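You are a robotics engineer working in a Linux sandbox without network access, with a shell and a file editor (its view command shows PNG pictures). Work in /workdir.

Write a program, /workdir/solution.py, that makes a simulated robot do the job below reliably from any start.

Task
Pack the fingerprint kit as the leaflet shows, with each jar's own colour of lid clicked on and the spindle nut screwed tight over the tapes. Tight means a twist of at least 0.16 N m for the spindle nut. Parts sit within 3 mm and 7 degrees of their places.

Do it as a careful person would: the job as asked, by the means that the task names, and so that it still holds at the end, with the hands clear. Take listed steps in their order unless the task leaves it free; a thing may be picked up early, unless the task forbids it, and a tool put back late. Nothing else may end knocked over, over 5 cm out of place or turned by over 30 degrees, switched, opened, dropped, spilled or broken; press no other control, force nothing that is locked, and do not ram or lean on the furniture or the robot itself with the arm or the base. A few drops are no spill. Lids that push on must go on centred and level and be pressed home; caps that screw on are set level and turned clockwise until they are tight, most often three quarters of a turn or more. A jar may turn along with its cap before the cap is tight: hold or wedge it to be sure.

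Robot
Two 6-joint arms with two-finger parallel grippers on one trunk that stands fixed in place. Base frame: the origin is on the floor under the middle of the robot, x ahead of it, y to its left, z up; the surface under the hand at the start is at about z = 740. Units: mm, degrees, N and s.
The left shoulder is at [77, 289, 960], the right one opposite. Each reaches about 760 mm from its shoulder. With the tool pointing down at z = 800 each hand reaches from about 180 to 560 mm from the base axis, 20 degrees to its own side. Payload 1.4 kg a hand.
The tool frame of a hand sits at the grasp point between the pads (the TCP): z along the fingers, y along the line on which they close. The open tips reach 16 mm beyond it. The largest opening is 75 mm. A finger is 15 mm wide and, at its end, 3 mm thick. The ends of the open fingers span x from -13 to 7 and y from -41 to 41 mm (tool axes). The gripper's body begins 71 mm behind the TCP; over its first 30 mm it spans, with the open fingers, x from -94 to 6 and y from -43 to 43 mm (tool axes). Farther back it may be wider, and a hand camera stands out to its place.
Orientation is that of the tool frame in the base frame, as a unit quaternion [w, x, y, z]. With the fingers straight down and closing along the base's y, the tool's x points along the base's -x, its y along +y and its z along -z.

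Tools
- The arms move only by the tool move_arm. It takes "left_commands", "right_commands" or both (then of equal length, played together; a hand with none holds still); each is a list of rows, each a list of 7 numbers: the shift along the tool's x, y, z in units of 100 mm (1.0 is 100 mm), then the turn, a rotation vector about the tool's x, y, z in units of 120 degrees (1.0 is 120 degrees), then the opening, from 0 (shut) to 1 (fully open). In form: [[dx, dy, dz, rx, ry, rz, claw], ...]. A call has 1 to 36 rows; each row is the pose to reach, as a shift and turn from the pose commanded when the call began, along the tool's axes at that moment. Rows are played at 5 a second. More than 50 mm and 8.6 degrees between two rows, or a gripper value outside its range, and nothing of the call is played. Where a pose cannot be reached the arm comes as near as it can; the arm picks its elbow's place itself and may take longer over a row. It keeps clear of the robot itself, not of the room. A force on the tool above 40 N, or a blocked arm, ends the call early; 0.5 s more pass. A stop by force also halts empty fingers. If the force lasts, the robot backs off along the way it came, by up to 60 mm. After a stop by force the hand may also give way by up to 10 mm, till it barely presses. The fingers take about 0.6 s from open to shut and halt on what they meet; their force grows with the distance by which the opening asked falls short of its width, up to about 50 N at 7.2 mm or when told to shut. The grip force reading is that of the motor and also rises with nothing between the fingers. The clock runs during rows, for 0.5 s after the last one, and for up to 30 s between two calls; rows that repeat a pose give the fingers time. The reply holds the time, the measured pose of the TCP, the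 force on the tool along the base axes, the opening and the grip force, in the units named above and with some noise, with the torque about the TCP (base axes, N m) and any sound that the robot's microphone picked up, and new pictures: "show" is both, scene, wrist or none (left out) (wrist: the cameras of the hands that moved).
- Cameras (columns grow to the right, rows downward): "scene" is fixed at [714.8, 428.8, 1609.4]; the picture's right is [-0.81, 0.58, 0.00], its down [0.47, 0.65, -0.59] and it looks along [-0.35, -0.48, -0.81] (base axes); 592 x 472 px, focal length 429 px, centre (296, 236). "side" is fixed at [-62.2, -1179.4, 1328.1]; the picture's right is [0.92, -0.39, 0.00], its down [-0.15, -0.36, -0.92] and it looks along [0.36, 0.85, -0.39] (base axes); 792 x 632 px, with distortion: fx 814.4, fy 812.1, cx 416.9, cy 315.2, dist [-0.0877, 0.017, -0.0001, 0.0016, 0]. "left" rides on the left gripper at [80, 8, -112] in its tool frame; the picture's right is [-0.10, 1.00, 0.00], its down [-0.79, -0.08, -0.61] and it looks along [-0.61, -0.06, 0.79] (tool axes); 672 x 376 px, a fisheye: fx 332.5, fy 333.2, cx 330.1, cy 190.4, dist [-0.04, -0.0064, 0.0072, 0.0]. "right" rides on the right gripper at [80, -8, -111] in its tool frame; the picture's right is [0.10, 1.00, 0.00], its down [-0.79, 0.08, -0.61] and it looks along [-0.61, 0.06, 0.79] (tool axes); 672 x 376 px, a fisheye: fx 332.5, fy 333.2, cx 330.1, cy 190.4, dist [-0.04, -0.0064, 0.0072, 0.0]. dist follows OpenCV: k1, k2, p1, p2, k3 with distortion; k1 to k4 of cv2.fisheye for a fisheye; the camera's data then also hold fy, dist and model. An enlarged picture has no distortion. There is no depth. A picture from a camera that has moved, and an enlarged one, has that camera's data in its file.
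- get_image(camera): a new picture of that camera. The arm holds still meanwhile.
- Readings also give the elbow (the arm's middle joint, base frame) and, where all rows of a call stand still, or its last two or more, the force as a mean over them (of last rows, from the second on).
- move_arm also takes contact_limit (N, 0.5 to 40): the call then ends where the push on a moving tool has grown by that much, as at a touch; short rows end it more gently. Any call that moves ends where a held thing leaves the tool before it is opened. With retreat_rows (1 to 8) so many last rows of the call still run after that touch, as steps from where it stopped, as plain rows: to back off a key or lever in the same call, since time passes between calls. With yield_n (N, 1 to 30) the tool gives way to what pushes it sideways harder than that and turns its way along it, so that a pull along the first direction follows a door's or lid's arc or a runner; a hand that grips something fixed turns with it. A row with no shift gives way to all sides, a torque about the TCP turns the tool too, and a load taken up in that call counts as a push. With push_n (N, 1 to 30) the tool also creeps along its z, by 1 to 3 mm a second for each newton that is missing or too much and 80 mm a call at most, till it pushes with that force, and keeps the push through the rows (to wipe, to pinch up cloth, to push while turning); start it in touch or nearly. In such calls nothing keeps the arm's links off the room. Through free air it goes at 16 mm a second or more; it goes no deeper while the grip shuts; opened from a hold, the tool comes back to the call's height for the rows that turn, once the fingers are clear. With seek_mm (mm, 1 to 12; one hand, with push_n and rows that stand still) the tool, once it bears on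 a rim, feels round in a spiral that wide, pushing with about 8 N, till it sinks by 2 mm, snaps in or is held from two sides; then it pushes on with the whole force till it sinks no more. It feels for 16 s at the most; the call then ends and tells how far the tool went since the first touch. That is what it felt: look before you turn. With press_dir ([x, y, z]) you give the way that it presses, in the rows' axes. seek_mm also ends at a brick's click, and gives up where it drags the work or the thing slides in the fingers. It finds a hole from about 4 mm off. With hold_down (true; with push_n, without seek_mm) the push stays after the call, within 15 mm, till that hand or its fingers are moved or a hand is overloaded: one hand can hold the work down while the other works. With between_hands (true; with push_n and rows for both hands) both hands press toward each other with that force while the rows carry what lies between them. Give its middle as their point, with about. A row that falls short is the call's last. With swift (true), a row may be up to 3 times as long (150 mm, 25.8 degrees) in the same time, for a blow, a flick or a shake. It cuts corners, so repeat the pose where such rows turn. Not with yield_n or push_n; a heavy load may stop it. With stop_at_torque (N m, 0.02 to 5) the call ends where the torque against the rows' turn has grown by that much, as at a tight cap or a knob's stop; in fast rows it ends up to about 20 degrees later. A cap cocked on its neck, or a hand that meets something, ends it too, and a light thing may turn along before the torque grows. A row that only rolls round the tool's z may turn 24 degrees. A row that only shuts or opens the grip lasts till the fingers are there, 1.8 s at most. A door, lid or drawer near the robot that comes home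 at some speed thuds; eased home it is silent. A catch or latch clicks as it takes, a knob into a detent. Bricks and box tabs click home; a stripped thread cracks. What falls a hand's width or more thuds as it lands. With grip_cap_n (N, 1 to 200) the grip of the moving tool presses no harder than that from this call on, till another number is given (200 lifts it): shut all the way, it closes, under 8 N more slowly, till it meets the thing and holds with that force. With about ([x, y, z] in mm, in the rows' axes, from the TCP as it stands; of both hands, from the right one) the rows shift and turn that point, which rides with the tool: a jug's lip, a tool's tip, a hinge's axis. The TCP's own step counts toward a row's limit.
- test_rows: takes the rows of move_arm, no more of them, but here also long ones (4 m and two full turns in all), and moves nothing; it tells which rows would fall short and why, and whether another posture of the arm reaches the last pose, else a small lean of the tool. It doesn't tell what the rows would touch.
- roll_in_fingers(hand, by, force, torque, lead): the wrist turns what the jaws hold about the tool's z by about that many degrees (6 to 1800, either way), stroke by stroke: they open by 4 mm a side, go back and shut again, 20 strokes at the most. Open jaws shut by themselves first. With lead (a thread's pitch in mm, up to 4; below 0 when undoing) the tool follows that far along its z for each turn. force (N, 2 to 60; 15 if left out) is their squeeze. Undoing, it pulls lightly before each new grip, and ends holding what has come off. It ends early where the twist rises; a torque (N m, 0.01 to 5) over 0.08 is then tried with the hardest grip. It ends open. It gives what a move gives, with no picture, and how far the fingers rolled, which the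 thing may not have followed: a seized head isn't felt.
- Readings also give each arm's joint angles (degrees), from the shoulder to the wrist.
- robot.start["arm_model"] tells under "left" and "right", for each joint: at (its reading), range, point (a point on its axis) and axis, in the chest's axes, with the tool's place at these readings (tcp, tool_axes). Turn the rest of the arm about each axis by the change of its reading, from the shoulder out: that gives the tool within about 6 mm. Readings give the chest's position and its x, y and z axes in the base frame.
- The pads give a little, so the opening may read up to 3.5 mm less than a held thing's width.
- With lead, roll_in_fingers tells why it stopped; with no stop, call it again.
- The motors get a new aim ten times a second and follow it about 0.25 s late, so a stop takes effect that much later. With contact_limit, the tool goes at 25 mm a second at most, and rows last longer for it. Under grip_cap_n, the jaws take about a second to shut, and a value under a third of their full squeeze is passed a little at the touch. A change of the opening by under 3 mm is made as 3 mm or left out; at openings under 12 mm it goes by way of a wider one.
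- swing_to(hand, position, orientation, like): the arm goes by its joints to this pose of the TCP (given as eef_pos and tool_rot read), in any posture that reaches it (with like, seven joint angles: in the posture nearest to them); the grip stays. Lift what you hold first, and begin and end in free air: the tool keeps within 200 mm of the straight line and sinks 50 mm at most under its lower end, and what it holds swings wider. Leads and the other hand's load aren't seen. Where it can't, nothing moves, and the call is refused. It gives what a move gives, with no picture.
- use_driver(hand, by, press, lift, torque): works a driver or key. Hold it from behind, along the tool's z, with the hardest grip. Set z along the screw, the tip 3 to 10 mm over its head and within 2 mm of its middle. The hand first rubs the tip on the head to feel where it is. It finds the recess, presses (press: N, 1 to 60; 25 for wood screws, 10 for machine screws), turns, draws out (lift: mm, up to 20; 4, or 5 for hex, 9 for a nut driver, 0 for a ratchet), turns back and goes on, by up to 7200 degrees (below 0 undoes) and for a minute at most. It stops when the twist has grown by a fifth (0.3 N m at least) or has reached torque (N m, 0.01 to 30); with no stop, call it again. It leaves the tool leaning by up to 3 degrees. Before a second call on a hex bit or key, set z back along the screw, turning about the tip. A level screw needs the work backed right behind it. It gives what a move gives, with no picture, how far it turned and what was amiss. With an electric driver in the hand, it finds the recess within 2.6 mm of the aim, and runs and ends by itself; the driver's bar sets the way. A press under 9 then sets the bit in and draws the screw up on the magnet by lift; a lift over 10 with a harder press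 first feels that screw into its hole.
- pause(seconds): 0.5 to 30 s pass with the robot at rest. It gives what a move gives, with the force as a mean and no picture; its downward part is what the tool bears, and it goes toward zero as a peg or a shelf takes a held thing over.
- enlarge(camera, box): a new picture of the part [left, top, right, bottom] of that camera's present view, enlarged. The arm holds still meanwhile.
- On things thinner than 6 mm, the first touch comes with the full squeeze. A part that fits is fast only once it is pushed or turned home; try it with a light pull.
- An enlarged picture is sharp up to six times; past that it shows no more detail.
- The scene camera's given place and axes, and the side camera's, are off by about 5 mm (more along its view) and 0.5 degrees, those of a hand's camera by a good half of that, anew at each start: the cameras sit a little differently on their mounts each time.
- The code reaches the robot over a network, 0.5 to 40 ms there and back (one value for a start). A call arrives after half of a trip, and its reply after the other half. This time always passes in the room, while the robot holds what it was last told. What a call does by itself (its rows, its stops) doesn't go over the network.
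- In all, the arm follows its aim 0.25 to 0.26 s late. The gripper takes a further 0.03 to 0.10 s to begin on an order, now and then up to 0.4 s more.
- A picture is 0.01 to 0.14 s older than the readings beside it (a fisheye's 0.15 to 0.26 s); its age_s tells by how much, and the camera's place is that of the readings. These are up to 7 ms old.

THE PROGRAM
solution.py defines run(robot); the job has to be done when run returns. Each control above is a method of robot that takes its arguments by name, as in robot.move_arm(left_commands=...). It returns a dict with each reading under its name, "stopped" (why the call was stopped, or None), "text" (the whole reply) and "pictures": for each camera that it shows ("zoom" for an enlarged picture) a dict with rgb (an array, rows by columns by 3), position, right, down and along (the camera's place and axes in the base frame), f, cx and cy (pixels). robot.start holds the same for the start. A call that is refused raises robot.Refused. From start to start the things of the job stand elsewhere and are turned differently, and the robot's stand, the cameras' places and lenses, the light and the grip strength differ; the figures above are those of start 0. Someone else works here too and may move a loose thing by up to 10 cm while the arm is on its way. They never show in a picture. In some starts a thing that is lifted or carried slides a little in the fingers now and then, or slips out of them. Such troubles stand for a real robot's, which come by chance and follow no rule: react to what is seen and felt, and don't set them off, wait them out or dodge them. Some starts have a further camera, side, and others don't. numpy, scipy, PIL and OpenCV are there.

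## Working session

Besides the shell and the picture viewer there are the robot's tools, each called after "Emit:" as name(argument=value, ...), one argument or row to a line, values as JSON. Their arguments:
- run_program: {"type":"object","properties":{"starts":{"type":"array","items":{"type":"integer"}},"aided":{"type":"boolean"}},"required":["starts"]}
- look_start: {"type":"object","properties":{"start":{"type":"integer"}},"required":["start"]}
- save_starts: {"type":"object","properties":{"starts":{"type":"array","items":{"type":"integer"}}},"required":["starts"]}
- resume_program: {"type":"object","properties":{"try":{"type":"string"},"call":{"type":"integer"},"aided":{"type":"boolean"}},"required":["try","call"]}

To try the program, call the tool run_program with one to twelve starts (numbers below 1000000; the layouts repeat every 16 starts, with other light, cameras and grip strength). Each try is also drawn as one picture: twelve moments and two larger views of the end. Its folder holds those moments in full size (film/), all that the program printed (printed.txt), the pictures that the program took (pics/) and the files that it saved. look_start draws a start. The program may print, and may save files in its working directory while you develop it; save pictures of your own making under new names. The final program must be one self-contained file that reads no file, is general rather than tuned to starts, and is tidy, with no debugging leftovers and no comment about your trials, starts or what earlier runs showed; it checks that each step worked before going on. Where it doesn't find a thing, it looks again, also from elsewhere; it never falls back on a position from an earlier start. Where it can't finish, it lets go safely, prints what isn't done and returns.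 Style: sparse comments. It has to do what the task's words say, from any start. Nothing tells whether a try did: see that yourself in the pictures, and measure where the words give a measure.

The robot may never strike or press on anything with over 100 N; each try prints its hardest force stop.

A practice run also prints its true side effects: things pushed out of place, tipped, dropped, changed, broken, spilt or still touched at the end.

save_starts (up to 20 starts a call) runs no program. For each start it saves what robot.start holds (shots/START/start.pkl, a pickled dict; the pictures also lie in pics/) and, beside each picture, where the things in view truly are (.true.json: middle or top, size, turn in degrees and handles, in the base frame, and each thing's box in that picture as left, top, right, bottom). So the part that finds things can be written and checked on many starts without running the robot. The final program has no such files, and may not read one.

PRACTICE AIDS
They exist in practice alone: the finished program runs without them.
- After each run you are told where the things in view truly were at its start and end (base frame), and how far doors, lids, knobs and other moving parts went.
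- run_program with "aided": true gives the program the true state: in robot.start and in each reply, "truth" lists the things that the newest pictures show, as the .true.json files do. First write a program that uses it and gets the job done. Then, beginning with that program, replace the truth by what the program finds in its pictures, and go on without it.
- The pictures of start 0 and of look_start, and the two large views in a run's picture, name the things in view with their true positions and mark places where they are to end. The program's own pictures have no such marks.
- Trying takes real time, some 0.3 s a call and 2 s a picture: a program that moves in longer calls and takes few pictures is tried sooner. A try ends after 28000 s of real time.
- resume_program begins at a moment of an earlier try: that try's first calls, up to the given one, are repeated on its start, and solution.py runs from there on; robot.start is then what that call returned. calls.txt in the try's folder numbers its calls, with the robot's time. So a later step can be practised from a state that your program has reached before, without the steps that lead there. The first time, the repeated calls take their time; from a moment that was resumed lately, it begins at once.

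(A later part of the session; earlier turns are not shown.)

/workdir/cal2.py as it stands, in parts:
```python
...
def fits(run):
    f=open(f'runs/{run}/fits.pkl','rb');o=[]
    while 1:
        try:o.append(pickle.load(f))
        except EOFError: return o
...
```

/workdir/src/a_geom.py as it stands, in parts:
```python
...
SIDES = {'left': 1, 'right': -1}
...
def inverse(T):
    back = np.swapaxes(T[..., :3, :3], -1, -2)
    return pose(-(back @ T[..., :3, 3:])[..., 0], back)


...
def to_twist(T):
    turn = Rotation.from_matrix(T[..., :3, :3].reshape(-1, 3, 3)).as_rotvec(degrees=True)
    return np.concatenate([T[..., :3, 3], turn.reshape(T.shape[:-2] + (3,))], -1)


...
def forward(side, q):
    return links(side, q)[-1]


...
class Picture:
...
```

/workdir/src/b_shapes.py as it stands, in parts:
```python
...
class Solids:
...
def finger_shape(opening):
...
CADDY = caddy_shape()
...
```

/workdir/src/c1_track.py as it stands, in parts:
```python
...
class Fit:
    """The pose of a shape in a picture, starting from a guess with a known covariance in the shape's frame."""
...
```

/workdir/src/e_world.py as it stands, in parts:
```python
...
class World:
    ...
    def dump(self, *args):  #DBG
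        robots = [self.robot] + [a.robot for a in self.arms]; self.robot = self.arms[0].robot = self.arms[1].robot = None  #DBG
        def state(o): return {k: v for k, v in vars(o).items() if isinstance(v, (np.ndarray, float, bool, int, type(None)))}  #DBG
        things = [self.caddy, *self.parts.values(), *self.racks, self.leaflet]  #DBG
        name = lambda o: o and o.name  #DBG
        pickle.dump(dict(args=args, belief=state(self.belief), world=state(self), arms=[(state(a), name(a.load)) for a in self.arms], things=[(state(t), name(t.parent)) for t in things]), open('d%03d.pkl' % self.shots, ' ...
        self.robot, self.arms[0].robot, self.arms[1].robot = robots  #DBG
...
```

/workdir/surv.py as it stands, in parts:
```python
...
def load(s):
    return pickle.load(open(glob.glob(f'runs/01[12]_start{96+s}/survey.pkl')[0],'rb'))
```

```bash
cd /workdir; cat cal2.py; cat t10.py | head -40; cat exp_cal.py
```

```text
import sys,pickle
sys.path.insert(0,'src')
from h_job import *
from scipy.optimize import least_squares
def fits(run):
    f=open(f'runs/{run}/fits.pkl','rb');o=[]
    while 1:
        try:o.append(pickle.load(f))
        except EOFError: return o
TR={0:(383,-36,5),1:(486,30,-174),3:(361,-88,-88)}
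def feats_old(side,q,play):
    *frames,tool=links(side,q)
    reach=np.hypot(*np.moveaxis(np.array(frames+[tool])[...,:2,3]-shoulder(side)[:2],-1,0));hand=(reach[4]+reach[6])/2
    weight=np.stack([0*hand,11*reach[2]+9*reach[3]+13*hand-33*reach[1],9*(reach[3]-reach[2])+13*(hand-reach[2]),12*(hand-reach[3]),700*np.cos(np.radians(q[...,4])),0*hand],-1)/1000
    a=np.radians(q-[0,30,90,50,90,0])
    return np.stack(np.broadcast_arrays(1,play,weight,np.sin(a),np.cos(a)-1),-2),np.array([3.5,.12,.3,1,1])[:,None]+np.zeros(6)
def torque(side,q,link,point,m=1):
    fr=links(side,q);p=apply(fr[link],np.array([point],float))[:,0]
    t=np.stack([(np.cross(p-T[:,:3,3],-9.81e-3*m*Z)*(T[:,:3,:3]@ax)).sum(-1)*(i<=min(link,5)) for i,(T,ax) in enumerate(zip(fr[:6],joint_axes(side)))],-1)
    return t
def solve(D,side,feat,s,base=[4,4,4,.7,.7,.7],geo=0,toolsig=1e-3,show=False,Wd=WANDER):
    q=np.array([d['q'] for d in D]);play=np.array([d['play'] for d in D]);F,sig=feat(side,q,play)
    nom=inverse(forward(side,q))@np.array([d['nominal'] for d in D]);seen=np.array([d['pose'] for d in D]);lens=np.array([80,8*side,-112.])
    C=pose([*TR[s][:2],DECK])@spin(Z,TR[s][2]);n=F.shape[1]*6
    sg=np.r_[sig.ravel(),base,[3,3,3,.3,.3,.3],[.3,.3,.1,.01,.01,.3],np.full(6,toolsig),np.tile([1,1,1,.3,.3,.3],6)*max(geo,1e-4)]
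    def model(x,extra=0):
        qq=q+(F*x[:n].reshape(-1,6)).sum(1)+extra;b,m,c,tl=x[n:n+6],x[n+6:n+12],x[n+12:n+18],x[n+18:n+24];g=x[n+24:].reshape(6,6)
        turns=rotation((qq-JOINT_ZERO)[...,None]*joint_axes(side));T=pose(shoulder(side))@from_twist(b)
        for i,off in enumerate(np.diff(JOINT_POINTS,axis=0,prepend=0)): T=T@pose(off)@from_twist(g[i])@pose(turn=turns[:,i])
        T=T@pose([-44,0,-166.3])@DOWN@from_twist(tl)
        return T,inverse(T@pose(lens)@from_twist(m)@pose(-lens)@nom)@C@from_twist(c)
    res=lambda x,e=0:to_twist(inverse(seen)@model(x,e)[1])
    x=0*sg;w=np.ones(len(D))
    for it in range(6):
        r=res(x);J=np.stack([(res(x+1e-4*e)-r)/1e-4 for e in np.eye(len(x))],-1);Jw=np.stack([(res(x,1e-4*e)-r)/1e-4 for e in np.eye(6)],-1)
        Cv=np.linalg.inv(np.array([d['info'] for d in D])+1e-6*np.eye(6))+Jw@np.diag(Wd**2)@Jw.transpose(0,2,1);W=np.linalg.inv(Cv)
        chi=np.einsum('ni,nij,nj->n',r,W,r)
        if it>1:w=1/(1+chi/30)
        H=np.einsum('n,nai,nab,nbj->ij',w,J,W,J,optimize=True)+np.diag(sg**-2.);x=x-np.linalg.solve(H,np.einsum('n,nai,nab,nb->i',w,J,W,r,optimize=True)+x/sg**2)
    r=res(x);P=np.linalg.inv(H)
    loo=np.array([np.linalg.solve(np.eye(6)-w[i]*J[i]@P@J[i].T@W[i],r[i]) for i in range(len(D))])
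    dq=-np.einsum('ij,naj,nab,nb->ni',np.diag(np.ones(6)*1.),Jw,np.linalg.inv(np.linalg.inv(np.array([d['info'] for d in D])+1e-6*np.eye(6))+Jw@Jw.transpose(0,2,1)),loo)
    T=model(x)[0];T2=model(x,dq)[0];e=(T2@pose([0,0,20]))[:,:3,3]-(T@pose([0,0,20]))[:,:3,3]
    ev=np.sum(chi.clip(0,40))+np.sum((x/sg)**2)+np.linalg.slogdet(H)[1]+2*np.log(sg).sum()
    return dict(x=x,n=n,e=e,dq=dq,q=q,play=play,ev=ev,chi=chi,sd=np.sqrt(np.diag(P)))
SETS=[(s,a,[d for d in fits(f'021_start{s}') if d['arm']==a and d['thing']=='caddy' and d['count']>150]) for s in TR for a in SIDES]
def test(name,feat,**k):
    R=[solve(D,SIDES[a],feat,s,**k) for s,a,D in SETS]
    e=np.vstack([r['e'] for r in R]);print('%-22s'%name,'ev',np.round([r['ev'] for r in R]),'sum %.0f'%sum(r['ev'] for r in R),'xy rms %.2f p95 %.2f max %.1f'%(np.sqrt((e[:,:2]**2).sum(1).mean()),np.percentile(norm(e[:,:2],axis=1),95),norm(e[:,:2],axis=1).max()),'dq',np.vstack([r['dq'] for r in R]).std(0));return R
if __name__=='__main__':
    print([len(D) for _,_,D in SETS])
    R=test('old',feats_old)
    test('tool',feats_old,toolsig=2)
    test('geo',feats_old,geo=1)
    for r in R[:2]:
        print(r['x'][:r['n']].reshape(-1,6));print(r['x'][r['n']:r['n']+18].reshape(-1,6))
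    r=R[1];o=np.argsort(r['q'][:,5])
    for i in o: print(r['q'][i].round(0),r['play'][i].round(0),r['dq'][i],r['e'][i].round(1))
from cal2 import *
import sys
run=sys.argv[1];a=sys.argv[2];side=SIDES[a];C=pose([*map(float,sys.argv[3:5]),DECK])@spin(Z,float(sys.argv[5]))
for d in fits(run):
  if d['arm']==a and d['thing']=='caddy':
    R=forward(side,d['q']);T=C@inverse(d['pose'])@inverse(inverse(R)@d['nominal']);sw=spin(Z,side*d['q'][0])[:3,:3]
    e=T[:3,3]-R[:3,3];rot=to_twist(T@inverse(R))[3:]
    print(d['shot'],d['count'],d['q'].round(0),R[:3,3].round(0),'e',e.round(1),'plane',(sw@e).round(1),'rot',(sw@rot).round(1),'dq',(backward(side,T)-d['q']).round(1),(inverse(R)@d['nominal'])[:3,3].round(1))
from h_job import *
#MAIN
def run(robot):
    w=Packer(robot);w.survey()
    for arm in w.arms:
      for aim,zz in (((520,-200),880),((520,-60),900)) if arm.name=='right' else (((480,20),890),):
        out=np.r_[aim,0]-shoulder(arm.side)*[1,1,0];hd=np.degrees(np.arctan2(out[1],out[0]));first=True
        for r in np.arange(400,620,4.):
            T=tool_pose(shoulder(arm.side)*[1,1,0]+unit(out)*r+zz*Z,hd+20*-arm.side,0)
            q=backward(arm.side,T)
            if slack(q)<1 or q[2]>80 or (not first and last-q[2]<2.5): continue
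            last=q[2]
            if first: w.travel(arm,arm.locate(w.belief.mean,q));first=False
            arm.follow([q],hold=2);log('POSE',arm.name,arm.q)
            w.observe(arm,w.snap(arm),[w.caddy],{w.caddy:[(arm.wander,4*WANDER),(arm.wander,12*WANDER)]})
      arm.follow([arm.q+[0,-20,30,-10,0,0]]);w.park(arm)
```

```bash
cd /workdir; ls runs/*/fits.pkl; python3 t10.py 023_start2 right 481 -86 -87 | cut -c1-200; python3 t10.py 023_start2 left 481 -86 -87 | cut -c1-200
```

```text
runs/021_start0/fits.pkl
runs/021_start1/fits.pkl
runs/021_start3/fits.pkl
runs/022_start0/fits.pkl
runs/022_start2/fits.pkl
runs/023_start18/fits.pkl
runs/023_start2/fits.pkl
runs/023_start34/fits.pkl
runs/023_start50/fits.pkl
runs/024_start2/fits.pkl
runs/024_start3/fits.pkl
runs/025_start2/fits.pkl
16 297 [ -7.  -8. 115.  72.  90.  -7.] [ 250. -331.  966.] e [-1.9  2.4  1.2] plane [-2.2  2.2  1.2] rot [-1.   5.2 -3.2] dq [ 0.5  4.4 -3.1  3.9  0.8  3.8] [  79.5   -8.2 -112.3]
17 442 [36.  9. 97. 69. 90. 12.] [ 292. -119.  969.] e [ -0.1 -15.6  -0.7] plane [ -9.2 -12.6  -0.7] rot [-1.2  6.1 -3.1] dq [-1.9  3.6 -3.4  5.9  1.4  1.2] [  79.5   -8.5 -112.2]
18 440 [ 47.   5. 109.  30.  90.  -2.] [335. -11. 958.] e [  4.  -21.8 -16.4] plane [-13.1 -17.9 -16.4] rot [ 0.2  6.6 -3.3] dq [-2.6  3.1 -2.1  5.6  0.4  0.7] [  79.3   -8.8 -111.8]
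19 341 [ 48.  30.  79.  72. 102. -65.] [370. -67. 937.] e [  8.4 -19.2   0.6] plane [ -8.5 -19.1   0.6] rot [-1.7  4.6 -3.2] dq [-2.3  3.6 -4.6  5.8  1.7  1. ] [  80.7   -8.2 -111.8]
20 341 [14. 26. 78. 70. 89. 70.] [ 435. -161.  951.] e [-3.1 -4.4 -3.8] plane [-4.  -3.5 -3.8] rot [-1.   6.3 -2.9] dq [-0.1  5.  -6.7  8.   1.1  2.7] [  79.2   -7.5 -112. ]
21 588 [-3. 33. 68. 65. 89. -6.] [ 491. -322.  950.] e [-7.8  3.2 -3.1] plane [-7.9  2.8 -3.1] rot [-0.4  6.1 -3.1] dq [ 0.4  5.1 -7.5  8.5  1.   3.4] [  79.3   -8.7 -112. ]
22 290 [-17.  23.  84.  67.  90. -95.] [ 431. -456.  950.] e [-2.4  6.5 -4.1] plane [-4.2  5.6 -4.1] rot [-0.   5.1 -3.2] dq [ 0.9  4.6 -6.1  6.5  0.2  4.1] [  80.1   -8.8 -111.7]
23 544 [-37.   9.  97.  69.  90. -30.] [ 284. -494.  968.] e [ 0.1 17.1 -1.7] plane [-10.1  13.8  -1.7] rot [-0.1  5.7 -3. ] dq [ 2.2  3.4 -3.   5.3  0.1  5.1] [  79.4   -8.1 -112. ]
46 444 [ 14.  41.  72.  67.  90. -18.] [ 450. -215.  879.] e [-4.8 -6.   2.4] plane [-6.1 -4.6  2.4] rot [-1.3  5.9 -2.8] dq [-0.4  5.2 -8.2  8.9  1.2  2.4] [  79.7   -8.3 -112.4]
47 470 [ 14.  43.  69.  69.  90. -18.] [ 458. -215.  879.] e [-4.9 -4.3  2.5] plane [-5.8 -3.   2.5] rot [-1.2  5.7 -2.7] dq [-0.2  5.3 -8.6  9.   1.1  2.5] [  79.9   -8.5 -112. ]
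48 476 [ 14.  45.  65.  70.  90. -18.] [ 465. -213.  879.] e [-6.6 -4.5  2.8] plane [-7.5 -2.8  2.8] rot [-1.5  6.  -2.5] dq [-0.1  5.4 -8.8  9.5  1.3  2.5] [  79.7   -8.3 -112.3]
49 478 [ 14.  47.  61.  72.  90. -18.] [ 474. -211.  880.] e [-8.5 -4.5  2.8] plane [-9.3 -2.3  2.8] rot [-1.3  6.3 -2.8] dq [-0.1  5.7 -9.4 10.   1.1  2.7] [  79.6   -8.7 -111.9]
50 473 [ 14.  50.  57.  74.  90. -18.] [ 481. -209.  880.] e [-9.4 -4.8  2. ] plane [-10.3  -2.4   2. ] rot [-1.4  6.6 -2.6] dq [ -0.1   6.2 -10.3  10.7   1.2   2.6] [  79.9   -8.5 -112.2]
51 446 [ 14.  52.  51.  76.  90. -18.] [ 489. -207.  881.] e [-11.   -3.1   1.3] plane [-11.4  -0.3   1.3] rot [-1.1  7.  -2.6] dq [  0.1   7.4 -12.5  12.1   1.    2.7] [  79.9   -8.6 -112. ]
52 435 [ 14.  53.  50.  77.  90. -18.] [ 492. -206.  881.] e [-11.8  -2.9   0.9] plane [-12.2   0.1   0.9] rot [-1.3  7.1 -2.4] dq [  0.2   7.8 -13.1  12.5   1.1   2.7] [  79.7   -8.4 -112.2]
53 423 [ 14.  55.  46.  79.  90. -18.] [ 496. -206.  880.] e [-12.9  -2.5   0.2] plane [-13.2   0.7   0.2] rot [-1.1  7.4 -2.5] dq [  0.2   8.9 -15.2  13.7   0.9   2.7] [  79.7   -8.4 -112.2]
54 415 [ 14.  57.  43.  80.  90. -18.] [ 501. -205.  881.] e [-14.   -2.1   0.2] plane [-14.1   1.3   0.2] rot [-1.2  7.7 -2.3] dq [  0.3  11.2 -19.8  16.4   1.    2.7] [  79.6   -8.6 -111.8]
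55 403 [ 14.  59.  39.  81.  90. -18.] [ 509. -203.  880.] e [-15.2  -0.6  -0.4] plane [-14.9   3.1  -0.4] rot [-1.2  7.8 -2.2] dq [0.5 nan nan nan 1.  2.8] [  79.8   -8.6 -112.1]
56 378 [ 14.  61.  35.  81.  90. -18.] [ 522. -199.  878.] e [-17.3  -0.1  -1.9] plane [-16.8   4.1  -1.9] rot [-1.2  8.1 -2. ] dq [0.7 nan nan nan 1.1 2.7] [  79.8   -8.6 -112.1]
57 505 [ 30.  40.  68.  72.  90. -18.] [ 414. -114.  901.] e [ -0.3 -12.8   2.2] plane [ -6.5 -11.    2.2] rot [-1.7  5.3 -3. ] dq [-1.1  4.6 -7.2  7.9  1.7  1.9] [  80.    -8.7 -112. ]
58 483 [ 29.  43.  64.  73.  90. -18.] [ 422. -110.  900.] e [ -1.7 -13.6   2.6] plane [ -8.2 -11.    2.6] rot [-1.7  5.6 -3. ] dq [-1.1  4.8 -7.6  8.4  1.7  2. ] [  79.9   -8.7 -112.1]
59 481 [ 29.  44.  61.  74.  90. -18.] [ 428. -109.  900.] e [ -3.1 -12.5   2.3] plane [-8.8 -9.4  2.3] rot [-1.6  5.8 -2.9] dq [-0.9  5.  -8.1  8.8  1.6  2.1] [  79.9   -8.7 -111.9]
60 465 [ 29.  47.  56.  77.  90. -18.] [ 435. -105.  901.] e [ -4.7 -12.5   2.3] plane [-10.2  -8.7   2.3] rot [-1.5  6.  -2.8] dq [-0.8  5.4 -8.7  9.4  1.5  2. ] [  79.8   -8.6 -112. ]
61 457 [ 29.  50.  52.  79.  90. -18.] [ 443. -102.  900.] e [ -6.9 -11.2   2. ] plane [-11.4  -6.4   2. ] rot [-1.3  6.2 -2.8] dq [-0.6  5.8 -9.6 10.   1.2  2.3] [  79.9   -8.6 -112. ]
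62 463 [ 29.  51.  50.  79.  90. -18.] [445. -99. 900.] e [ -7.7 -11.8   1.5] plane [-12.5  -6.5   1.5] rot [-1.4  6.3 -2.7] dq [-0.6  5.7 -9.4 10.   1.3  2.1] [  79.9   -8.4 -112.3]
63 457 [ 29.  53.  46.  81.  90. -18.] [450. -98. 901.] e [ -9.7 -10.2   1.6] plane [-13.4  -4.2   1.6] rot [-1.3  6.5 -2.6] dq [ -0.3   6.4 -10.8  10.9   1.1   2.4] [  80.1   -8.3 -112.1]
64 456 [ 29.  54.  44.  81.  90. -18.] [456. -94. 899.] e [-10.5 -10.3   1. ] plane [-14.2  -3.8   1. ] rot [-1.3  6.5 -2.6] dq [ -0.3   6.7 -11.4  11.3   1.2   2.3] [  79.9   -8.7 -112. ]
65 461 [ 29.  56.  40.  81.  90. -18.] [467. -89. 899.] e [-13.   -8.7  -0.3] plane [-15.6  -1.3  -0.3] rot [-1.1  6.6 -2.5] dq [ -0.    7.4 -12.8  12.1   1.1   2.5] [  80.    -8.5 -112.1]
8 468 [ -7.  -8. 115.  73.  90.  -7.] [249. 332. 966.] e [ 1.5  1.4 -2.1] plane [ 1.7  1.2 -2.1] rot [-0.2  2.6  1. ] dq [-0.6  2.8 -1.5  1.3 -0.2  0.4] [  80.1    8.3 -111. ]
9 257 [35. 10. 95. 71. 91. 14.] [293. 129. 969.] e [ 2.   9.8 -1.3] plane [-3.9  9.1 -1.3] rot [0.3 2.9 0.9] dq [-1.5  1.8 -1.5  2.5  0.3 -0.7] [  79.8    8.3 -111. ]
10 594 [ 46.   5. 110.  32.  90.  -0.] [329.  24. 948.] e [ 5.2 11.9 -9.2] plane [-4.9 12.  -9.2] rot [0.1 3.5 1.1] dq [-1.8  2.1 -1.5  2.9 -0.2 -0.7] [  80.6    8.5 -111.3]
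11 316 [ 47.  30.  80.  74. 103. -63.] [367.  83. 936.] e [ 7.1  8.3 -1.5] plane [-1.2 10.8 -1.5] rot [0.7 2.4 1.2] dq [-1.4  2.5 -2.9  2.8  0.7 -0.1] [  80.6    8.  -110.7]
13 386 [-3. 34. 66. 69. 90. -4.] [484. 324. 949.] e [-2.2  0.7 -2.2] plane [-2.1  0.8 -2.2] rot [-0.2  3.1  0.8] dq [-0.2  3.1 -4.5  4.5 -0.1  0.6] [  79.7    8.4 -110.7]
15 317 [-37.  10.  97.  71.  90. -28.] [279. 489. 966.] e [ 0.8 -5.9 -2.3] plane [-2.9 -5.2 -2.3] rot [-0.3  3.   0.5] dq [ 0.7  2.2 -1.8  2.6 -0.3  1.2] [  79.5    8.3 -110.8]
36 331 [ 36.  41.  70.  69.  90. -18.] [394.  78. 890.] e [ 4.   8.9 -1.3] plane [-1.9  9.5 -1.3] rot [0.6 3.  0.8] dq [-1.1  3.1 -4.3  4.3  0.6 -0.3] [  80.1    8.3 -110.9]
37 338 [ 36.  43.  67.  71.  90. -18.] [399.  74. 890.] e [ 4.4  9.  -1.1] plane [-1.7  9.9 -1.1] rot [0.5 2.9 0.9] dq [-1.1  3.1 -4.5  4.3  0.5 -0.2] [  80.2    8.6 -111. ]
38 331 [ 36.  45.  63.  73.  90. -18.] [405.  69. 890.] e [ 4.6  9.2 -1.1] plane [-1.7 10.1 -1.1] rot [0.6 2.9 0.9] dq [-1.1  3.3 -5.   4.6  0.6 -0.2] [  80.3    8.8 -110.9]
39 344 [ 36.  47.  59.  74.  90. -18.] [412.  65. 890.] e [ 4.   8.6 -1.2] plane [-1.8  9.3 -1.2] rot [0.5 3.  0.9] dq [-1.   3.5 -5.4  4.8  0.6 -0.1] [  80.2    8.5 -111.2]
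40 336 [ 36.  50.  54.  76.  90. -18.] [418.  60. 890.] e [ 4.3  9.  -1.1] plane [-1.7  9.8 -1.1] rot [0.6 2.9 0.9] dq [-1.   3.8 -6.1  5.2  0.7 -0.1] [  80.2    8.5 -110.9]
41 338 [ 35.  53.  49.  79.  90. -18.] [426.  57. 890.] e [ 3.3  8.1 -1.1] plane [-2.   8.5 -1.1] rot [0.6 3.  0.9] dq [-0.9  4.2 -7.   5.7  0.6 -0. ] [  80.3    8.3 -111.1]
42 344 [ 35.  54.  46.  80.  90. -18.] [428.  54. 890.] e [ 3.2  8.5 -1. ] plane [-2.3  8.8 -1. ] rot [0.7 3.  0.8] dq [-0.9  4.6 -7.7  6.1  0.7 -0.1] [  80.1    8.6 -110.9]
43 340 [ 35.  55.  44.  81.  90. -18.] [432.  53. 891.] e [ 2.8  8.4 -1.1] plane [-2.6  8.5 -1.1] rot [0.6 3.  0.9] dq [-0.9  4.9 -8.4  6.5  0.6  0. ] [  80.2    8.1 -111.1]
44 339 [ 36.  58.  39.  83.  90. -18.] [435.  49. 890.] e [ 2.9  9.2 -1.3] plane [-3.   9.2 -1.3] rot [0.7 3.1 0.8] dq [ -0.9   5.9 -10.4   7.6   0.7  -0.1] [  80.3    8.4 -111.1]
45 350 [ 35.  60.  34.  83.  90. -18.] [447.  43. 889.] e [ 1.2  8.6 -1.7] plane [-4.   7.6 -1.7] rot [0.5 3.2 0.9] dq [ -0.8   7.9 -14.5   9.8   0.5   0.1] [  80.3    8.3 -111. ]
```

```bash
cd /workdir; python3 t10.py 023_start18 right 481 -86 -87 | cut -c1-170; echo; python3 t10.py 023_start34 right 481 -86 -87 | cut -c1-170;  echo; python3 t10.py 023_start34 left 481 -86 -87 | cut -c1-170
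```

```text
16 255 [ -7.  -8. 115.  73.  90.  -7.] [ 250. -330.  966.] e [-0.1  0.2  0.3] plane [-0.2  0.2  0.3] rot [-0.4  4.8 -3.1] dq [-0.3  4.5 -3.1  3.4  0.3  2.8] [  80.    -6.
17 433 [35.  8. 97. 69. 90. 12.] [ 291. -126.  970.] e [  1.7 -16.5  -0. ] plane [ -8.1 -14.4  -0. ] rot [-1.   5.4 -2.9] dq [-2.4  3.2 -3.2  5.3  1.1  0.5] [  79.6   -6.
18 442 [ 46.   3. 111.  30.  90.  -1.] [331. -21. 957.] e [  5.8 -23.1 -15.9] plane [-12.6 -20.2 -15.9] rot [ 0.5  6.1 -3. ] dq [-3.2  2.8 -1.7  5.  -0.3  0. ] [  79.1   
19 324 [ 47.  29.  81.  71. 102. -65.] [368. -76. 936.] e [  9.5 -19.1   0.2] plane [ -7.5 -19.9   0.2] rot [-1.4  5.  -3.1] dq [-2.5  4.1 -5.2  6.2  1.5  0.7] [  79.3   
20 328 [13. 25. 80. 69. 89. 70.] [ 435. -170.  950.] e [-3.1 -6.3 -3.1] plane [-4.4 -5.4 -3.1] rot [-1.1  5.5 -2.9] dq [-0.4  4.  -5.4  6.9  1.2  2.5] [  80.6   -7.2 -112
21 578 [-4. 32. 70. 64. 89. -6.] [ 485. -331.  948.] e [-5.2  0.5 -2.6] plane [-5.2  0.2 -2.6] rot [ 0.   5.7 -2.9] dq [-0.1  5.2 -7.7  8.2  0.5  2.8] [  79.9   -6.6 -112
22 268 [-18.  22.  84.  68.  90. -96.] [ 427. -465.  951.] e [-0.3  7.  -4.7] plane [-2.5  6.6 -4.7] rot [ 0.1  5.7 -2.9] dq [ 1.   5.6 -7.4  7.5  0.   3.9] [  79.1   -7.
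23 510 [-39.   9.  97.  69.  90. -31.] [ 278. -502.  969.] e [ 1.6 15.1 -1.9] plane [-8.1 12.8 -1.9] rot [ 0.5  5.6 -2.8] dq [ 1.7  3.7 -3.4  5.2 -0.4  4.5] [  80.3   -6.
46 432 [ 14.  41.  72.  67.  90. -18.] [ 451. -214.  881.] e [-2.8 -8.8  2.3] plane [-4.9 -7.8  2.3] rot [-0.8  5.7 -2.8] dq [-1.   5.3 -8.5  8.8  0.8  1.9] [  79.3   -7.
47 446 [ 14.  43.  69.  69.  90. -18.] [ 458. -214.  880.] e [-3.2 -7.2  2.6] plane [-4.9 -6.2  2.6] rot [-0.7  5.6 -2.7] dq [-0.8  5.5 -8.9  9.1  0.6  1.9] [  79.5   -7.
48 473 [ 14.  45.  65.  70.  90. -18.] [ 465. -212.  880.] e [-4.7 -7.   2.5] plane [-6.2 -5.6  2.5] rot [-0.9  5.8 -2.6] dq [-0.6  5.6 -9.3  9.5  0.9  2. ] [  79.5   -7.
49 481 [ 14.  47.  61.  72.  90. -18.] [ 474. -211.  880.] e [-6.2 -6.7  2.3] plane [-7.6 -5.   2.3] rot [-0.8  6.1 -2.8] dq [-0.6  5.9 -9.8 10.   0.7  2.2] [  79.5   -6.
50 443 [ 14.  50.  57.  74.  90. -18.] [ 481. -208.  880.] e [-7.5 -6.4  1.8] plane [-8.9 -4.3  1.8] rot [-0.9  6.5 -2.5] dq [ -0.5   6.6 -11.1  10.9   0.8   2.1] [  79.6
51 489 [ 14.  52.  52.  76.  90. -18.] [ 488. -207.  880.] e [-10.2  -5.    1.7] plane [-11.1  -2.4   1.7] rot [-0.8  6.2 -2.6] dq [ -0.3   6.  -10.1  10.3   0.7   2.3] [
52 441 [ 14.  54.  48.  78.  90. -18.] [ 493. -206.  880.] e [-10.7  -4.9   0.9] plane [-11.6  -2.2   0.9] rot [-0.9  6.7 -2.4] dq [ -0.2   7.5 -12.9  12.1   0.7   2.2] [
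53 480 [ 14.  55.  46.  79.  90. -18.] [ 497. -205.  881.] e [-12.9  -4.    0.8] plane [-13.5  -0.8   0.8] rot [-0.8  6.4 -2.4] dq [ -0.1   6.1 -10.4  10.6   0.6   2.4] [
54 481 [ 14.  57.  42.  81.  90. -18.] [ 501. -204.  881.] e [-14.1  -4.    0.5] plane [-14.6  -0.4   0.5] rot [-0.9  6.5 -2.2] dq [  0.    6.7 -11.4  11.2   0.8   2.3] [
55 442 [ 14.  58.  40.  81.  90. -18.] [ 506. -203.  880.] e [-14.8  -2.8  -0.1] plane [-15.    0.9  -0.1] rot [-0.7  6.8 -2.3] dq [  0.1   8.5 -14.9  13.2   0.6   2.4] [
56 382 [ 14.  61.  35.  81.  90. -18.] [ 521. -200.  878.] e [-15.2  -1.7  -2.3] plane [-15.1   2.   -2.3] rot [-0.7  7.6 -1.9] dq [0.3 nan nan nan 0.7 2.2] [  79.2   -6.
57 507 [ 29.  40.  68.  72.  90. -18.] [ 414. -115.  900.] e [  1.8 -15.2   1.3] plane [ -5.9 -14.1   1.3] rot [-1.4  5.3 -2.9] dq [-1.6  4.8 -7.2  7.7  1.4  1.4] [  79.2
58 475 [ 29.  42.  65.  73.  90. -18.] [ 421. -112.  900.] e [  1.  -15.3   2. ] plane [ -6.6 -13.9   2. ] rot [-1.1  5.4 -3. ] dq [-1.7  5.  -7.9  8.3  1.1  1.4] [  79.3
59 464 [ 29.  45.  60.  75.  90. -18.] [ 428. -108.  901.] e [ -0.6 -15.1   2.3] plane [ -8.  -12.9   2.3] rot [-1.1  5.7 -2.9] dq [-1.5  5.3 -8.6  9.   1.1  1.4] [  79.3
60 447 [ 29.  47.  57.  76.  90. -18.] [ 435. -105.  900.] e [ -2.4 -14.4   2.2] plane [ -9.2 -11.4   2.2] rot [-0.9  5.9 -2.8] dq [-1.4  5.6 -9.2  9.5  0.9  1.4] [  79.3
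61 451 [ 29.  50.  52.  79.  90. -18.] [ 442. -101.  900.] e [ -4.5 -13.4   2.2] plane [-10.5  -9.5   2.2] rot [-0.9  6.2 -2.7] dq [ -1.1   6.2 -10.4  10.4   0.8   1.6] [
62 445 [ 29.  51.  49.  80.  90. -18.] [446. -99. 901.] e [ -6.1 -12.3   1.7] plane [-11.4  -7.7   1.7] rot [-0.7  6.3 -2.5] dq [ -0.9   6.4 -10.9  10.7   0.7   1.6] [  7
63 449 [ 29.  53.  46.  81.  90. -18.] [450. -97. 901.] e [ -7.2 -12.1   1.7] plane [-12.2  -7.    1.7] rot [-0.9  6.4 -2.5] dq [ -0.8   7.  -12.1  11.5   0.8   1.8] [  7
64 429 [ 29.  54.  44.  81.  90. -18.] [456. -94. 899.] e [ -9.4 -11.6   1.3] plane [-13.9  -5.6   1.3] rot [-0.7  6.7 -2.4] dq [ -0.7   7.4 -12.9  12.2   0.6   1.8] [  7
65 428 [ 29.  56.  40.  81.  90. -18.] [467. -88. 896.] e [-10.7 -10.5  -0.7] plane [-14.5  -4.   -0.7] rot [-0.7  6.7 -2.4] dq [ -0.4   8.6 -15.2  13.3   0.7   1.9] [  7

16 329 [ -7.  -8. 115.  73.  90.  -7.] [ 250. -330.  966.] e [-1.4  2.6 -0.5] plane [-1.7  2.4 -0.5] rot [-1.1  4.9 -3.4] dq [ 0.6  4.3 -2.7  3.3  0.9  4. ] [  80.3   -8.
17 443 [35.  8. 98. 69. 89. 11.] [ 293. -127.  968.] e [  0.7 -14.8  -3.2] plane [ -7.8 -12.6  -3.2] rot [-1.5  5.8 -3.2] dq [-1.8  3.7 -2.9  5.1  1.6  1.3] [  80.3   -8.
18 470 [ 47.   4. 111.  29.  90.  -1.] [331. -16. 957.] e [  6.3 -20.9 -19. ] plane [-10.8 -18.9 -19. ] rot [ 0.3  6.4 -3.5] dq [-2.8  3.5 -1.9  4.8  0.3  0.7] [  80.4   
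19 342 [ 47.  29.  81.  71. 102. -65.] [369. -74. 937.] e [ 10.2 -18.9  -2.3] plane [ -6.9 -20.3  -2.3] rot [-1.7  4.5 -3.3] dq [-2.5  3.9 -4.3  5.1  1.7  1. ] [  80.9   
20 351 [13. 25. 81. 68. 89. 69.] [ 433. -169.  950.] e [-2.7 -3.6 -6.4] plane [-3.4 -2.9 -6.4] rot [-1.1  6.2 -2.9] dq [-0.   4.9 -6.   7.2  1.2  2.8] [  79.5   -8.3 -112
21 607 [-4. 33. 69. 65. 89. -6.] [ 488. -330.  950.] e [-6.5  3.  -6.2] plane [-6.7  2.6 -6.2] rot [-0.3  6.  -3.3] dq [ 0.4  5.2 -7.   7.8  1.   3.6] [  80.1   -8.9 -112
22 335 [-18.  22.  84.  68.  90. -96.] [ 428. -464.  952.] e [-1.3  7.7 -7.1] plane [-3.6  6.9 -7.1] rot [ 0.1  5.1 -3.3] dq [ 1.1  4.8 -5.6  5.9  0.1  4.4] [  81.2   -7.
23 623 [-38.   9.  97.  69.  90. -31.] [ 278. -501.  969.] e [ 1.6 17.3 -4.5] plane [-9.5 14.6 -4.5] rot [ 0.   5.4 -3.1] dq [ 2.3  3.3 -2.3  4.4  0.1  5.4] [  80.4   -8.
46 444 [ 14.  41.  72.  67.  90. -18.] [ 451. -213.  879.] e [-3.5 -7.2 -0.8] plane [-5.2 -6.1 -0.8] rot [-1.3  5.8 -3.1] dq [-0.6  5.5 -8.   8.3  1.3  2.5] [  80.7   -8.
47 456 [ 14.  43.  68.  69.  90. -18.] [ 459. -213.  880.] e [-4.6 -5.8  0.2] plane [-5.9 -4.5  0.2] rot [-1.3  5.7 -3.1] dq [-0.4  5.3 -8.1  8.4  1.2  2.7] [  80.7   -8.
48 477 [ 14.  45.  64.  71.  90. -18.] [ 466. -211.  881.] e [-5.5 -5.8 -0.4] plane [-6.8 -4.3 -0.4] rot [-1.4  5.9 -2.9] dq [-0.3  5.6 -8.6  8.8  1.3  2.6] [  80.9   -8.
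49 495 [ 14.  47.  61.  72.  90. -18.] [ 474. -210.  881.] e [-7.2 -4.7 -0.4] plane [-8.1 -2.8 -0.4] rot [-1.3  6.1 -2.9] dq [-0.2  5.8 -9.   9.3  1.2  2.8] [  80.9   -8.
50 469 [ 14.  50.  57.  74.  90. -18.] [ 481. -208.  880.] e [-8.4 -4.8 -1.1] plane [-9.3 -2.7 -1.1] rot [-1.4  6.4 -2.8] dq [ -0.1   6.4 -10.1  10.1   1.3   2.7] [  80.6
51 447 [ 14.  52.  52.  76.  90. -18.] [ 489. -207.  880.] e [-9.8 -3.1 -1.8] plane [-10.3  -0.6  -1.8] rot [-1.2  6.8 -2.7] dq [  0.    7.6 -12.2  11.5   1.    2.8] [  8
52 442 [ 14.  54.  49.  77.  90. -18.] [ 493. -206.  879.] e [-10.8  -3.   -1.8] plane [-11.3  -0.3  -1.8] rot [-1.3  7.1 -2.6] dq [  0.1   8.1 -13.2  12.2   1.1   2.8] [
53 426 [ 14.  56.  46.  79.  90. -18.] [ 497. -205.  880.] e [-12.   -2.2  -2.5] plane [-12.2   0.8  -2.5] rot [-1.1  7.4 -2.6] dq [  0.2   9.5 -15.9  13.7   0.9   2.8] [
54 426 [ 14.  57.  42.  80.  90. -18.] [ 501. -204.  881.] e [-13.   -1.7  -3. ] plane [-13.    1.5  -3. ] rot [-1.2  7.6 -2.4] dq [  0.3  11.8 -20.4  16.2   1.    2.8] [
55 406 [ 14.  59.  39.  81.  90. -18.] [ 509. -204.  879.] e [-14.3  -0.   -4.3] plane [-13.9   3.4  -4.3] rot [-1.1  7.8 -2.3] dq [0.5 nan nan nan 0.9 2.9] [  80.7   -8.
56 377 [ 14.  62.  34.  81.  90. -18.] [ 523. -200.  878.] e [-15.3  -0.   -6.1] plane [-14.9   3.7  -6.1] rot [-1.1  8.  -2.2] dq [0.6 nan nan nan 1.1 2.8] [  80.8   -8.
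57 512 [ 30.  40.  68.  71.  90. -18.] [ 414. -114.  899.] e [  1.5 -14.2  -0.9] plane [ -5.6 -13.1  -0.9] rot [-1.8  5.3 -3.4] dq [-1.4  4.9 -6.9  7.3  1.8  2.1] [  80.7
58 488 [ 29.  43.  64.  73.  90. -18.] [ 421. -111.  900.] e [  0.3 -13.4  -0.8] plane [ -6.3 -11.8  -0.8] rot [-1.7  5.4 -3.2] dq [-1.2  5.1 -7.4  7.7  1.6  2.1] [  81.2
59 482 [ 29.  45.  61.  75.  90. -18.] [ 428. -108.  900.] e [ -1.7 -13.   -0.9] plane [ -7.8 -10.5  -0.9] rot [-1.5  5.6 -3.1] dq [-1.1  5.2 -7.7  8.1  1.4  2.1] [  81. 
60 491 [ 29.  47.  57.  76.  90. -18.] [ 435. -104.  899.] e [ -3.1 -13.   -0.9] plane [-9.1 -9.8 -0.9] rot [-1.5  5.8 -3. ] dq [-1.   5.4 -8.2  8.6  1.4  2.1] [  81.    
61 480 [ 29.  50.  51.  79.  90. -18.] [ 443. -101.  901.] e [ -5.8 -11.2  -0.9] plane [-10.6  -6.9  -0.9] rot [-1.2  6.1 -2.9] dq [-0.7  5.9 -9.3  9.4  1.1  2.2] [  80.9
62 467 [ 29.  51.  49.  80.  90. -18.] [446. -99. 900.] e [ -6.4 -11.6  -1.2] plane [-11.2  -7.   -1.2] rot [-1.4  6.2 -2.8] dq [-0.6  6.2 -9.8  9.8  1.3  2.2] [  81.1   
63 454 [ 29.  53.  45.  81.  90. -18.] [452. -96. 901.] e [ -8.7 -10.1  -1.5] plane [-12.6  -4.6  -1.5] rot [-1.2  6.3 -2.8] dq [ -0.4   6.5 -10.5  10.3   1.1   2.4] [  8
64 470 [ 29.  55.  43.  81.  90. -18.] [459. -92. 899.] e [-10.4  -9.8  -2.5] plane [-13.8  -3.5  -2.5] rot [-1.4  6.5 -2.6] dq [ -0.2   6.8 -10.9  10.7   1.3   2.5] [  8
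65 454 [ 29.  56.  39.  81.  90. -19.] [469. -88. 899.] e [-11.9  -8.8  -3.7] plane [-14.7  -1.8  -3.7] rot [-1.1  6.5 -2.6] dq [ -0.1   7.5 -12.4  11.4   1.1   2.5] [  8

8 561 [ -7.  -8. 115.  73.  90.  -7.] [250. 331. 966.] e [-2.9 -2.8  5.9] plane [-3.2 -2.4  5.9] rot [-0.4  2.5  1.4] dq [ 0.   1.5 -2.2  3.1 -0.4  1.4] [  79.6    7.6 -1
9 273 [36. 11. 95. 71. 90. 15.] [289. 118. 964.] e [-2.5  7.3  4.6] plane [-6.3  4.4  4.6] rot [0.3 2.7 1.1] dq [-0.7  1.  -1.9  3.6  0.3  0.4] [  79.3    7.9 -110.8]
10 612 [ 46.   7. 109.  32.  90.   0.] [330.  16. 948.] e [-1.8 13.3 -5.5] plane [-10.8   7.9  -5.5] rot [-0.2  3.4  1.3] dq [-1.2  0.6 -0.6  3.4 -0.1  0.1] [  80.     8.
11 346 [ 48.  31.  78.  74. 103. -63.] [368.  75. 936.] e [ 3.6 12.   5.7] plane [-6.4 10.7  5.7] rot [0.6 2.9 1.5] dq [-1.4  1.6 -3.2  4.5  0.6  0.2] [  79.7    8.8 -110
12 74 [14. 28. 78. 71. 90. 72.] [432. 160. 946.] e [-0.8 -1.1  2.7] plane [-0.5 -1.3  2.7] rot [0.5 2.7 1. ] dq [ 0.4  2.5 -4.4  4.6  0.6  1.4] [  80.2    7.3 -110.7]
13 448 [-2. 35. 66. 68. 90. -3.] [485. 316. 946.] e [-6.8 -2.8  3.6] plane [-6.9 -2.6  3.6] rot [-0.4  2.9  1.2] dq [ 0.1  1.6 -3.4  4.7 -0.2  1.4] [  79.4    7.5 -110.6]
15 400 [-35.   9.  97.  71.  90. -27.] [282. 483. 966.] e [-2.8 -9.8  4.6] plane [-7.9 -6.4  4.6] rot [-0.6  3.1  0.8] dq [ 0.7  1.2 -2.   4.  -0.6  1.6] [  79.7    7.4 -
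36 323 [ 36.  40.  70.  69.  90. -18.] [393.  77. 890.] e [-2.2  9.   5. ] plane [-7.1  6.   5. ] rot [0.3 3.1 1. ] dq [-0.8  1.5 -3.2  4.7  0.4  0.2] [  79.6    8.2 -111
37 330 [ 36.  43.  67.  71.  90. -18.] [399.  74. 889.] e [-1.8  8.   5.4] plane [-6.1  5.5  5.4] rot [0.3 2.8 1. ] dq [-0.7  1.6 -3.4  4.6  0.3  0.4] [  79.3    8.3 -110
38 334 [ 36.  45.  63.  73.  90. -18.] [405.  70. 889.] e [-1.7  8.3  5.3] plane [-6.2  5.7  5.3] rot [0.4 2.9 1. ] dq [-0.7  1.7 -3.6  4.8  0.4  0.3] [  79.6    8.2 -110
39 344 [ 36.  47.  59.  74.  90. -18.] [411.  66. 890.] e [-2.1  8.2  5.1] plane [-6.5  5.5  5.1] rot [0.4 2.9 1. ] dq [-0.6  1.8 -3.9  4.9  0.4  0.4] [  79.5    8.3 -110
40 339 [ 36.  49.  55.  76.  90. -18.] [418.  60. 890.] e [-1.9  8.6  5. ] plane [-6.6  5.9  5. ] rot [0.4 2.9 1. ] dq [-0.7  2.  -4.2  5.1  0.4  0.4] [  79.5    8.2 -110
41 339 [ 36.  52.  49.  78.  90. -18.] [425.  57. 890.] e [-2.3  8.2  5.1] plane [-6.6  5.4  5.1] rot [0.4 2.9 1. ] dq [-0.6  2.3 -4.9  5.4  0.4  0.4] [  79.5    8.5 -110
42 338 [ 35.  54.  47.  80.  90. -18.] [428.  54. 890.] e [-2.6  8.7  5.3] plane [-7.2  5.5  5.3] rot [0.5 3.  1. ] dq [-0.6  2.4 -5.1  5.6  0.5  0.4] [  79.2    8.5 -110
43 328 [ 36.  56.  43.  81.  90. -18.] [431.  52. 890.] e [-2.4  8.8  5.1] plane [-7.1  5.8  5.1] rot [0.3 2.9 1.1] dq [-0.7  2.7 -5.6  5.8  0.3  0.5] [  79.7    8.1 -110
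44 329 [ 35.  58.  39.  83.  90. -18.] [435.  50. 891.] e [-2.8  9.   5. ] plane [-7.5  5.7  5. ] rot [0.5 3.  1. ] dq [-0.6  3.1 -6.4  6.3  0.5  0.4] [  79.4    8.3 -110
45 346 [ 36.  60.  36.  83.  90. -18.] [443.  44. 889.] e [-3.6  9.5  4.6] plane [-8.4  5.7  4.6] rot [0.3 3.  1.2] dq [-0.7  3.3 -6.9  6.6  0.3  0.5] [  79.7    8.4 -110
```

```bash
cd /workdir; cat > t11.py <<'E'
from cal2 import *
import glob,json
out={}
for run in ['021_start0','021_start1','021_start3','022_start0','022_start2','023_start2','023_start18','023_start34','024_start2','024_start3']:
    pics=[]
    for j in sorted(glob.glob(f'runs/{run}/pics/*_[lr]*t.json')):
        d=json.load(open(j));d['file']=j[:-4]+'png';pics.append(d)
    for a in SIDES:
        D=[]
        for d in fits(run):
            if d['arm']!=a or d['thing']!='caddy' or d['count']<150 or d.get('load'): continue
            p=min(pics,key=lambda p:norm(np.array(p['position'])-d['nominal'][:3,3])+100*norm(np.array(p['along'])-d['nominal'][:3,2]))
            if norm(np.array(p['position'])-d['nominal'][:3,3])>0.2: print('nopic');continue
            P=Picture(dict(p,rgb=cv2.imread(p['file'])[:,:,::-1]))
            blind=Solids([(inverse(d['nominal'])@forward(SIDES[a],d['q']),finger_shape(75).solids)])
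            T=d['pose']
            for it in range(3):
                f=Fit(P,CADDY,T,np.diag([2,2,2,.8,.8,.8])**2,blind);T=f.pose
            e=to_twist(inverse(d['pose'])@T)
            if abs(e[3:]).max()>.3:print(run,a,d['shot'],d['count'],f.count,'%.2f'%f.share,e)
            if f.count>=d['count']-15: D.append(dict(d,pose=T,info=f.information,count=f.count))
            else: D.append(d)
        out[run,a]=D
pickle.dump(out,open('v/refits.pkl','wb'))
E
time python3 t11.py
```

```text
021_start0 right 82 333 321 0.92 [ 0.04 -0.13  0.68 -0.39  0.48  0.08]
021_start0 right 93 233 248 0.87 [ 0.37 -0.05  0.27 -0.22  0.59  0.44]
021_start1 left 51 165 172 0.99 [ 0.05  1.11  1.39 -0.35 -0.59  0.4 ]
021_start1 left 54 306 308 0.98 [-0.02  0.17 -0.34 -0.32 -0.19 -0.08]
021_start1 left 73 494 494 0.95 [-0.03  0.06 -0.03 -0.34 -0.13 -0.02]
022_start0 left 49 174 180 0.92 [ 0.22 -0.18  0.06  0.36 -0.14  0.09]
022_start0 right 47 371 379 0.85 [-0.05  0.08 -0.36 -0.4  -0.08  0.02]
022_start2 right 47 235 265 0.79 [-0.07  0.09  0.37 -0.6   0.04 -0.06]
023_start2 right 47 470 459 0.90 [-0.02  0.13 -0.19 -0.34 -0.03  0.07]
023_start2 right 48 476 481 0.91 [ 0.08  0.02 -0.   -0.44 -0.11  0.03]
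023_start2 right 49 478 499 0.93 [ 0.07  0.04 -0.13 -0.62 -0.12  0.03]
023_start2 right 50 473 488 0.91 [ 0.07  0.04 -0.24 -0.77 -0.11  0.03]
023_start2 right 51 446 504 0.93 [ 0.03  0.06 -0.54 -1.18 -0.11  0.04]
023_start2 right 52 435 502 0.93 [ 0.03  0.07 -0.67 -1.32 -0.12  0.04]
023_start2 right 53 423 497 0.92 [ 0.04  0.08 -0.78 -1.52 -0.13  0.05]
023_start2 right 54 415 499 0.92 [ 0.03  0.1  -0.94 -1.7  -0.12  0.05]
023_start2 right 55 403 495 0.92 [ 0.09  0.22 -0.54 -1.78 -0.32  0.17]
023_start2 right 56 378 497 0.93 [ 0.13  0.29 -0.53 -1.95 -0.37  0.18]
023_start2 right 57 505 496 0.92 [-0.03 -0.01 -0.06  0.3  -0.06 -0.03]
023_start2 right 61 457 449 0.88 [ 0.03  0.01  0.22 -0.43 -0.   -0.  ]
023_start2 right 62 463 453 0.89 [ 0.03  0.02  0.2  -0.42  0.   -0.01]
023_start2 right 63 457 456 0.89 [ 0.    0.07  0.2  -0.51 -0.07  0.  ]
023_start2 right 64 456 458 0.89 [ 0.06 -0.03  0.44 -0.61 -0.02 -0.04]
023_start2 right 65 461 475 0.92 [ 0.15 -0.01  0.5  -0.69 -0.11 -0.03]
023_start18 right 22 268 281 0.70 [ 0.17  0.04 -0.52 -0.08 -0.3  -0.03]
023_start18 right 47 446 470 0.90 [ 0.06  0.1  -0.08 -0.39 -0.05  0.06]
023_start18 right 48 473 483 0.91 [ 0.07  0.04 -0.08 -0.53 -0.09  0.03]
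023_start18 right 49 481 492 0.91 [ 0.07  0.02 -0.19 -0.71 -0.11  0.02]
023_start18 right 50 443 487 0.91 [ 0.07  0.03 -0.39 -1.01 -0.1   0.04]
023_start18 right 51 489 489 0.91 [ 0.08  0.05 -0.1  -0.66 -0.13  0.03]
023_start18 right 52 441 495 0.92 [ 0.04  0.06 -0.56 -1.13 -0.1   0.03]
023_start18 right 53 480 492 0.91 [ 0.05  0.04 -0.22 -0.77 -0.11  0.04]
023_start18 right 54 481 498 0.92 [ 0.04  0.06 -0.25 -0.76 -0.1   0.04]
023_start18 right 55 442 485 0.90 [ 0.1   0.1  -0.24 -1.03 -0.16  0.06]
023_start18 right 56 382 497 0.93 [ 0.09  0.24 -0.57 -1.82 -0.31  0.17]
023_start18 right 60 447 431 0.85 [ 0.02 -0.04  0.25 -0.38 -0.    0.01]
023_start18 right 61 451 439 0.87 [ 0.05  0.01  0.31 -0.62  0.02 -0.01]
023_start18 right 62 445 445 0.88 [ 0.05  0.02  0.37 -0.67 -0.   -0.01]
023_start18 right 63 449 460 0.90 [ 0.03  0.07  0.32 -0.74 -0.06 -0.  ]
023_start18 right 64 429 463 0.90 [ 0.07  0.16  0.29 -0.82 -0.12 -0.07]
023_start18 right 65 428 462 0.90 [ 0.12  0.02  0.65 -0.93 -0.11 -0.01]
023_start34 right 46 444 441 0.88 [ 0.08  0.02 -0.01 -0.34 -0.06  0.01]
023_start34 right 47 456 461 0.88 [ 0.02  0.04 -0.11 -0.39 -0.07  0.04]
023_start34 right 48 477 472 0.88 [ 0.06  0.07 -0.07 -0.53 -0.13  0.05]
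023_start34 right 49 495 497 0.92 [ 0.06  0.04 -0.14 -0.63 -0.14  0.04]
023_start34 right 50 469 504 0.94 [ 0.06  0.03 -0.3  -0.94 -0.17  0.05]
023_start34 right 51 447 503 0.93 [ 0.05  0.07 -0.62 -1.31 -0.15  0.05]
023_start34 right 52 442 499 0.92 [ 0.03  0.08 -0.73 -1.41 -0.14  0.05]
023_start34 right 53 426 493 0.91 [ 0.03  0.1  -0.95 -1.68 -0.14  0.04]
023_start34 right 54 426 498 0.92 [ 0.03  0.1  -1.07 -1.86 -0.15  0.04]
023_start34 right 55 406 500 0.93 [ 0.06  0.17 -1.02 -2.02 -0.22  0.09]
023_start34 right 56 377 505 0.94 [ 0.09  0.31 -0.93 -2.19 -0.3   0.16]
023_start34 right 60 491 466 0.91 [ 0.03  0.    0.14 -0.31 -0.   -0.  ]
023_start34 right 61 480 463 0.91 [ 0.05  0.01  0.24 -0.52  0.02  0.  ]
023_start34 right 62 467 459 0.89 [-0.02  0.08  0.18 -0.6   0.01  0.01]
023_start34 right 63 454 453 0.88 [ 0.06  0.02  0.35 -0.63 -0.   -0.02]
023_start34 right 64 470 471 0.91 [ 0.07  0.04  0.4  -0.72 -0.1  -0.01]
023_start34 right 65 454 473 0.92 [ 0.14  0.05  0.42 -0.77 -0.19  0.05]
024_start2 right 49 219 238 0.78 [ 0.13  0.17 -0.14  0.31 -0.17 -0.21]
real	0m53.184s
user	0m52.678s
sys	0m0.787s
```

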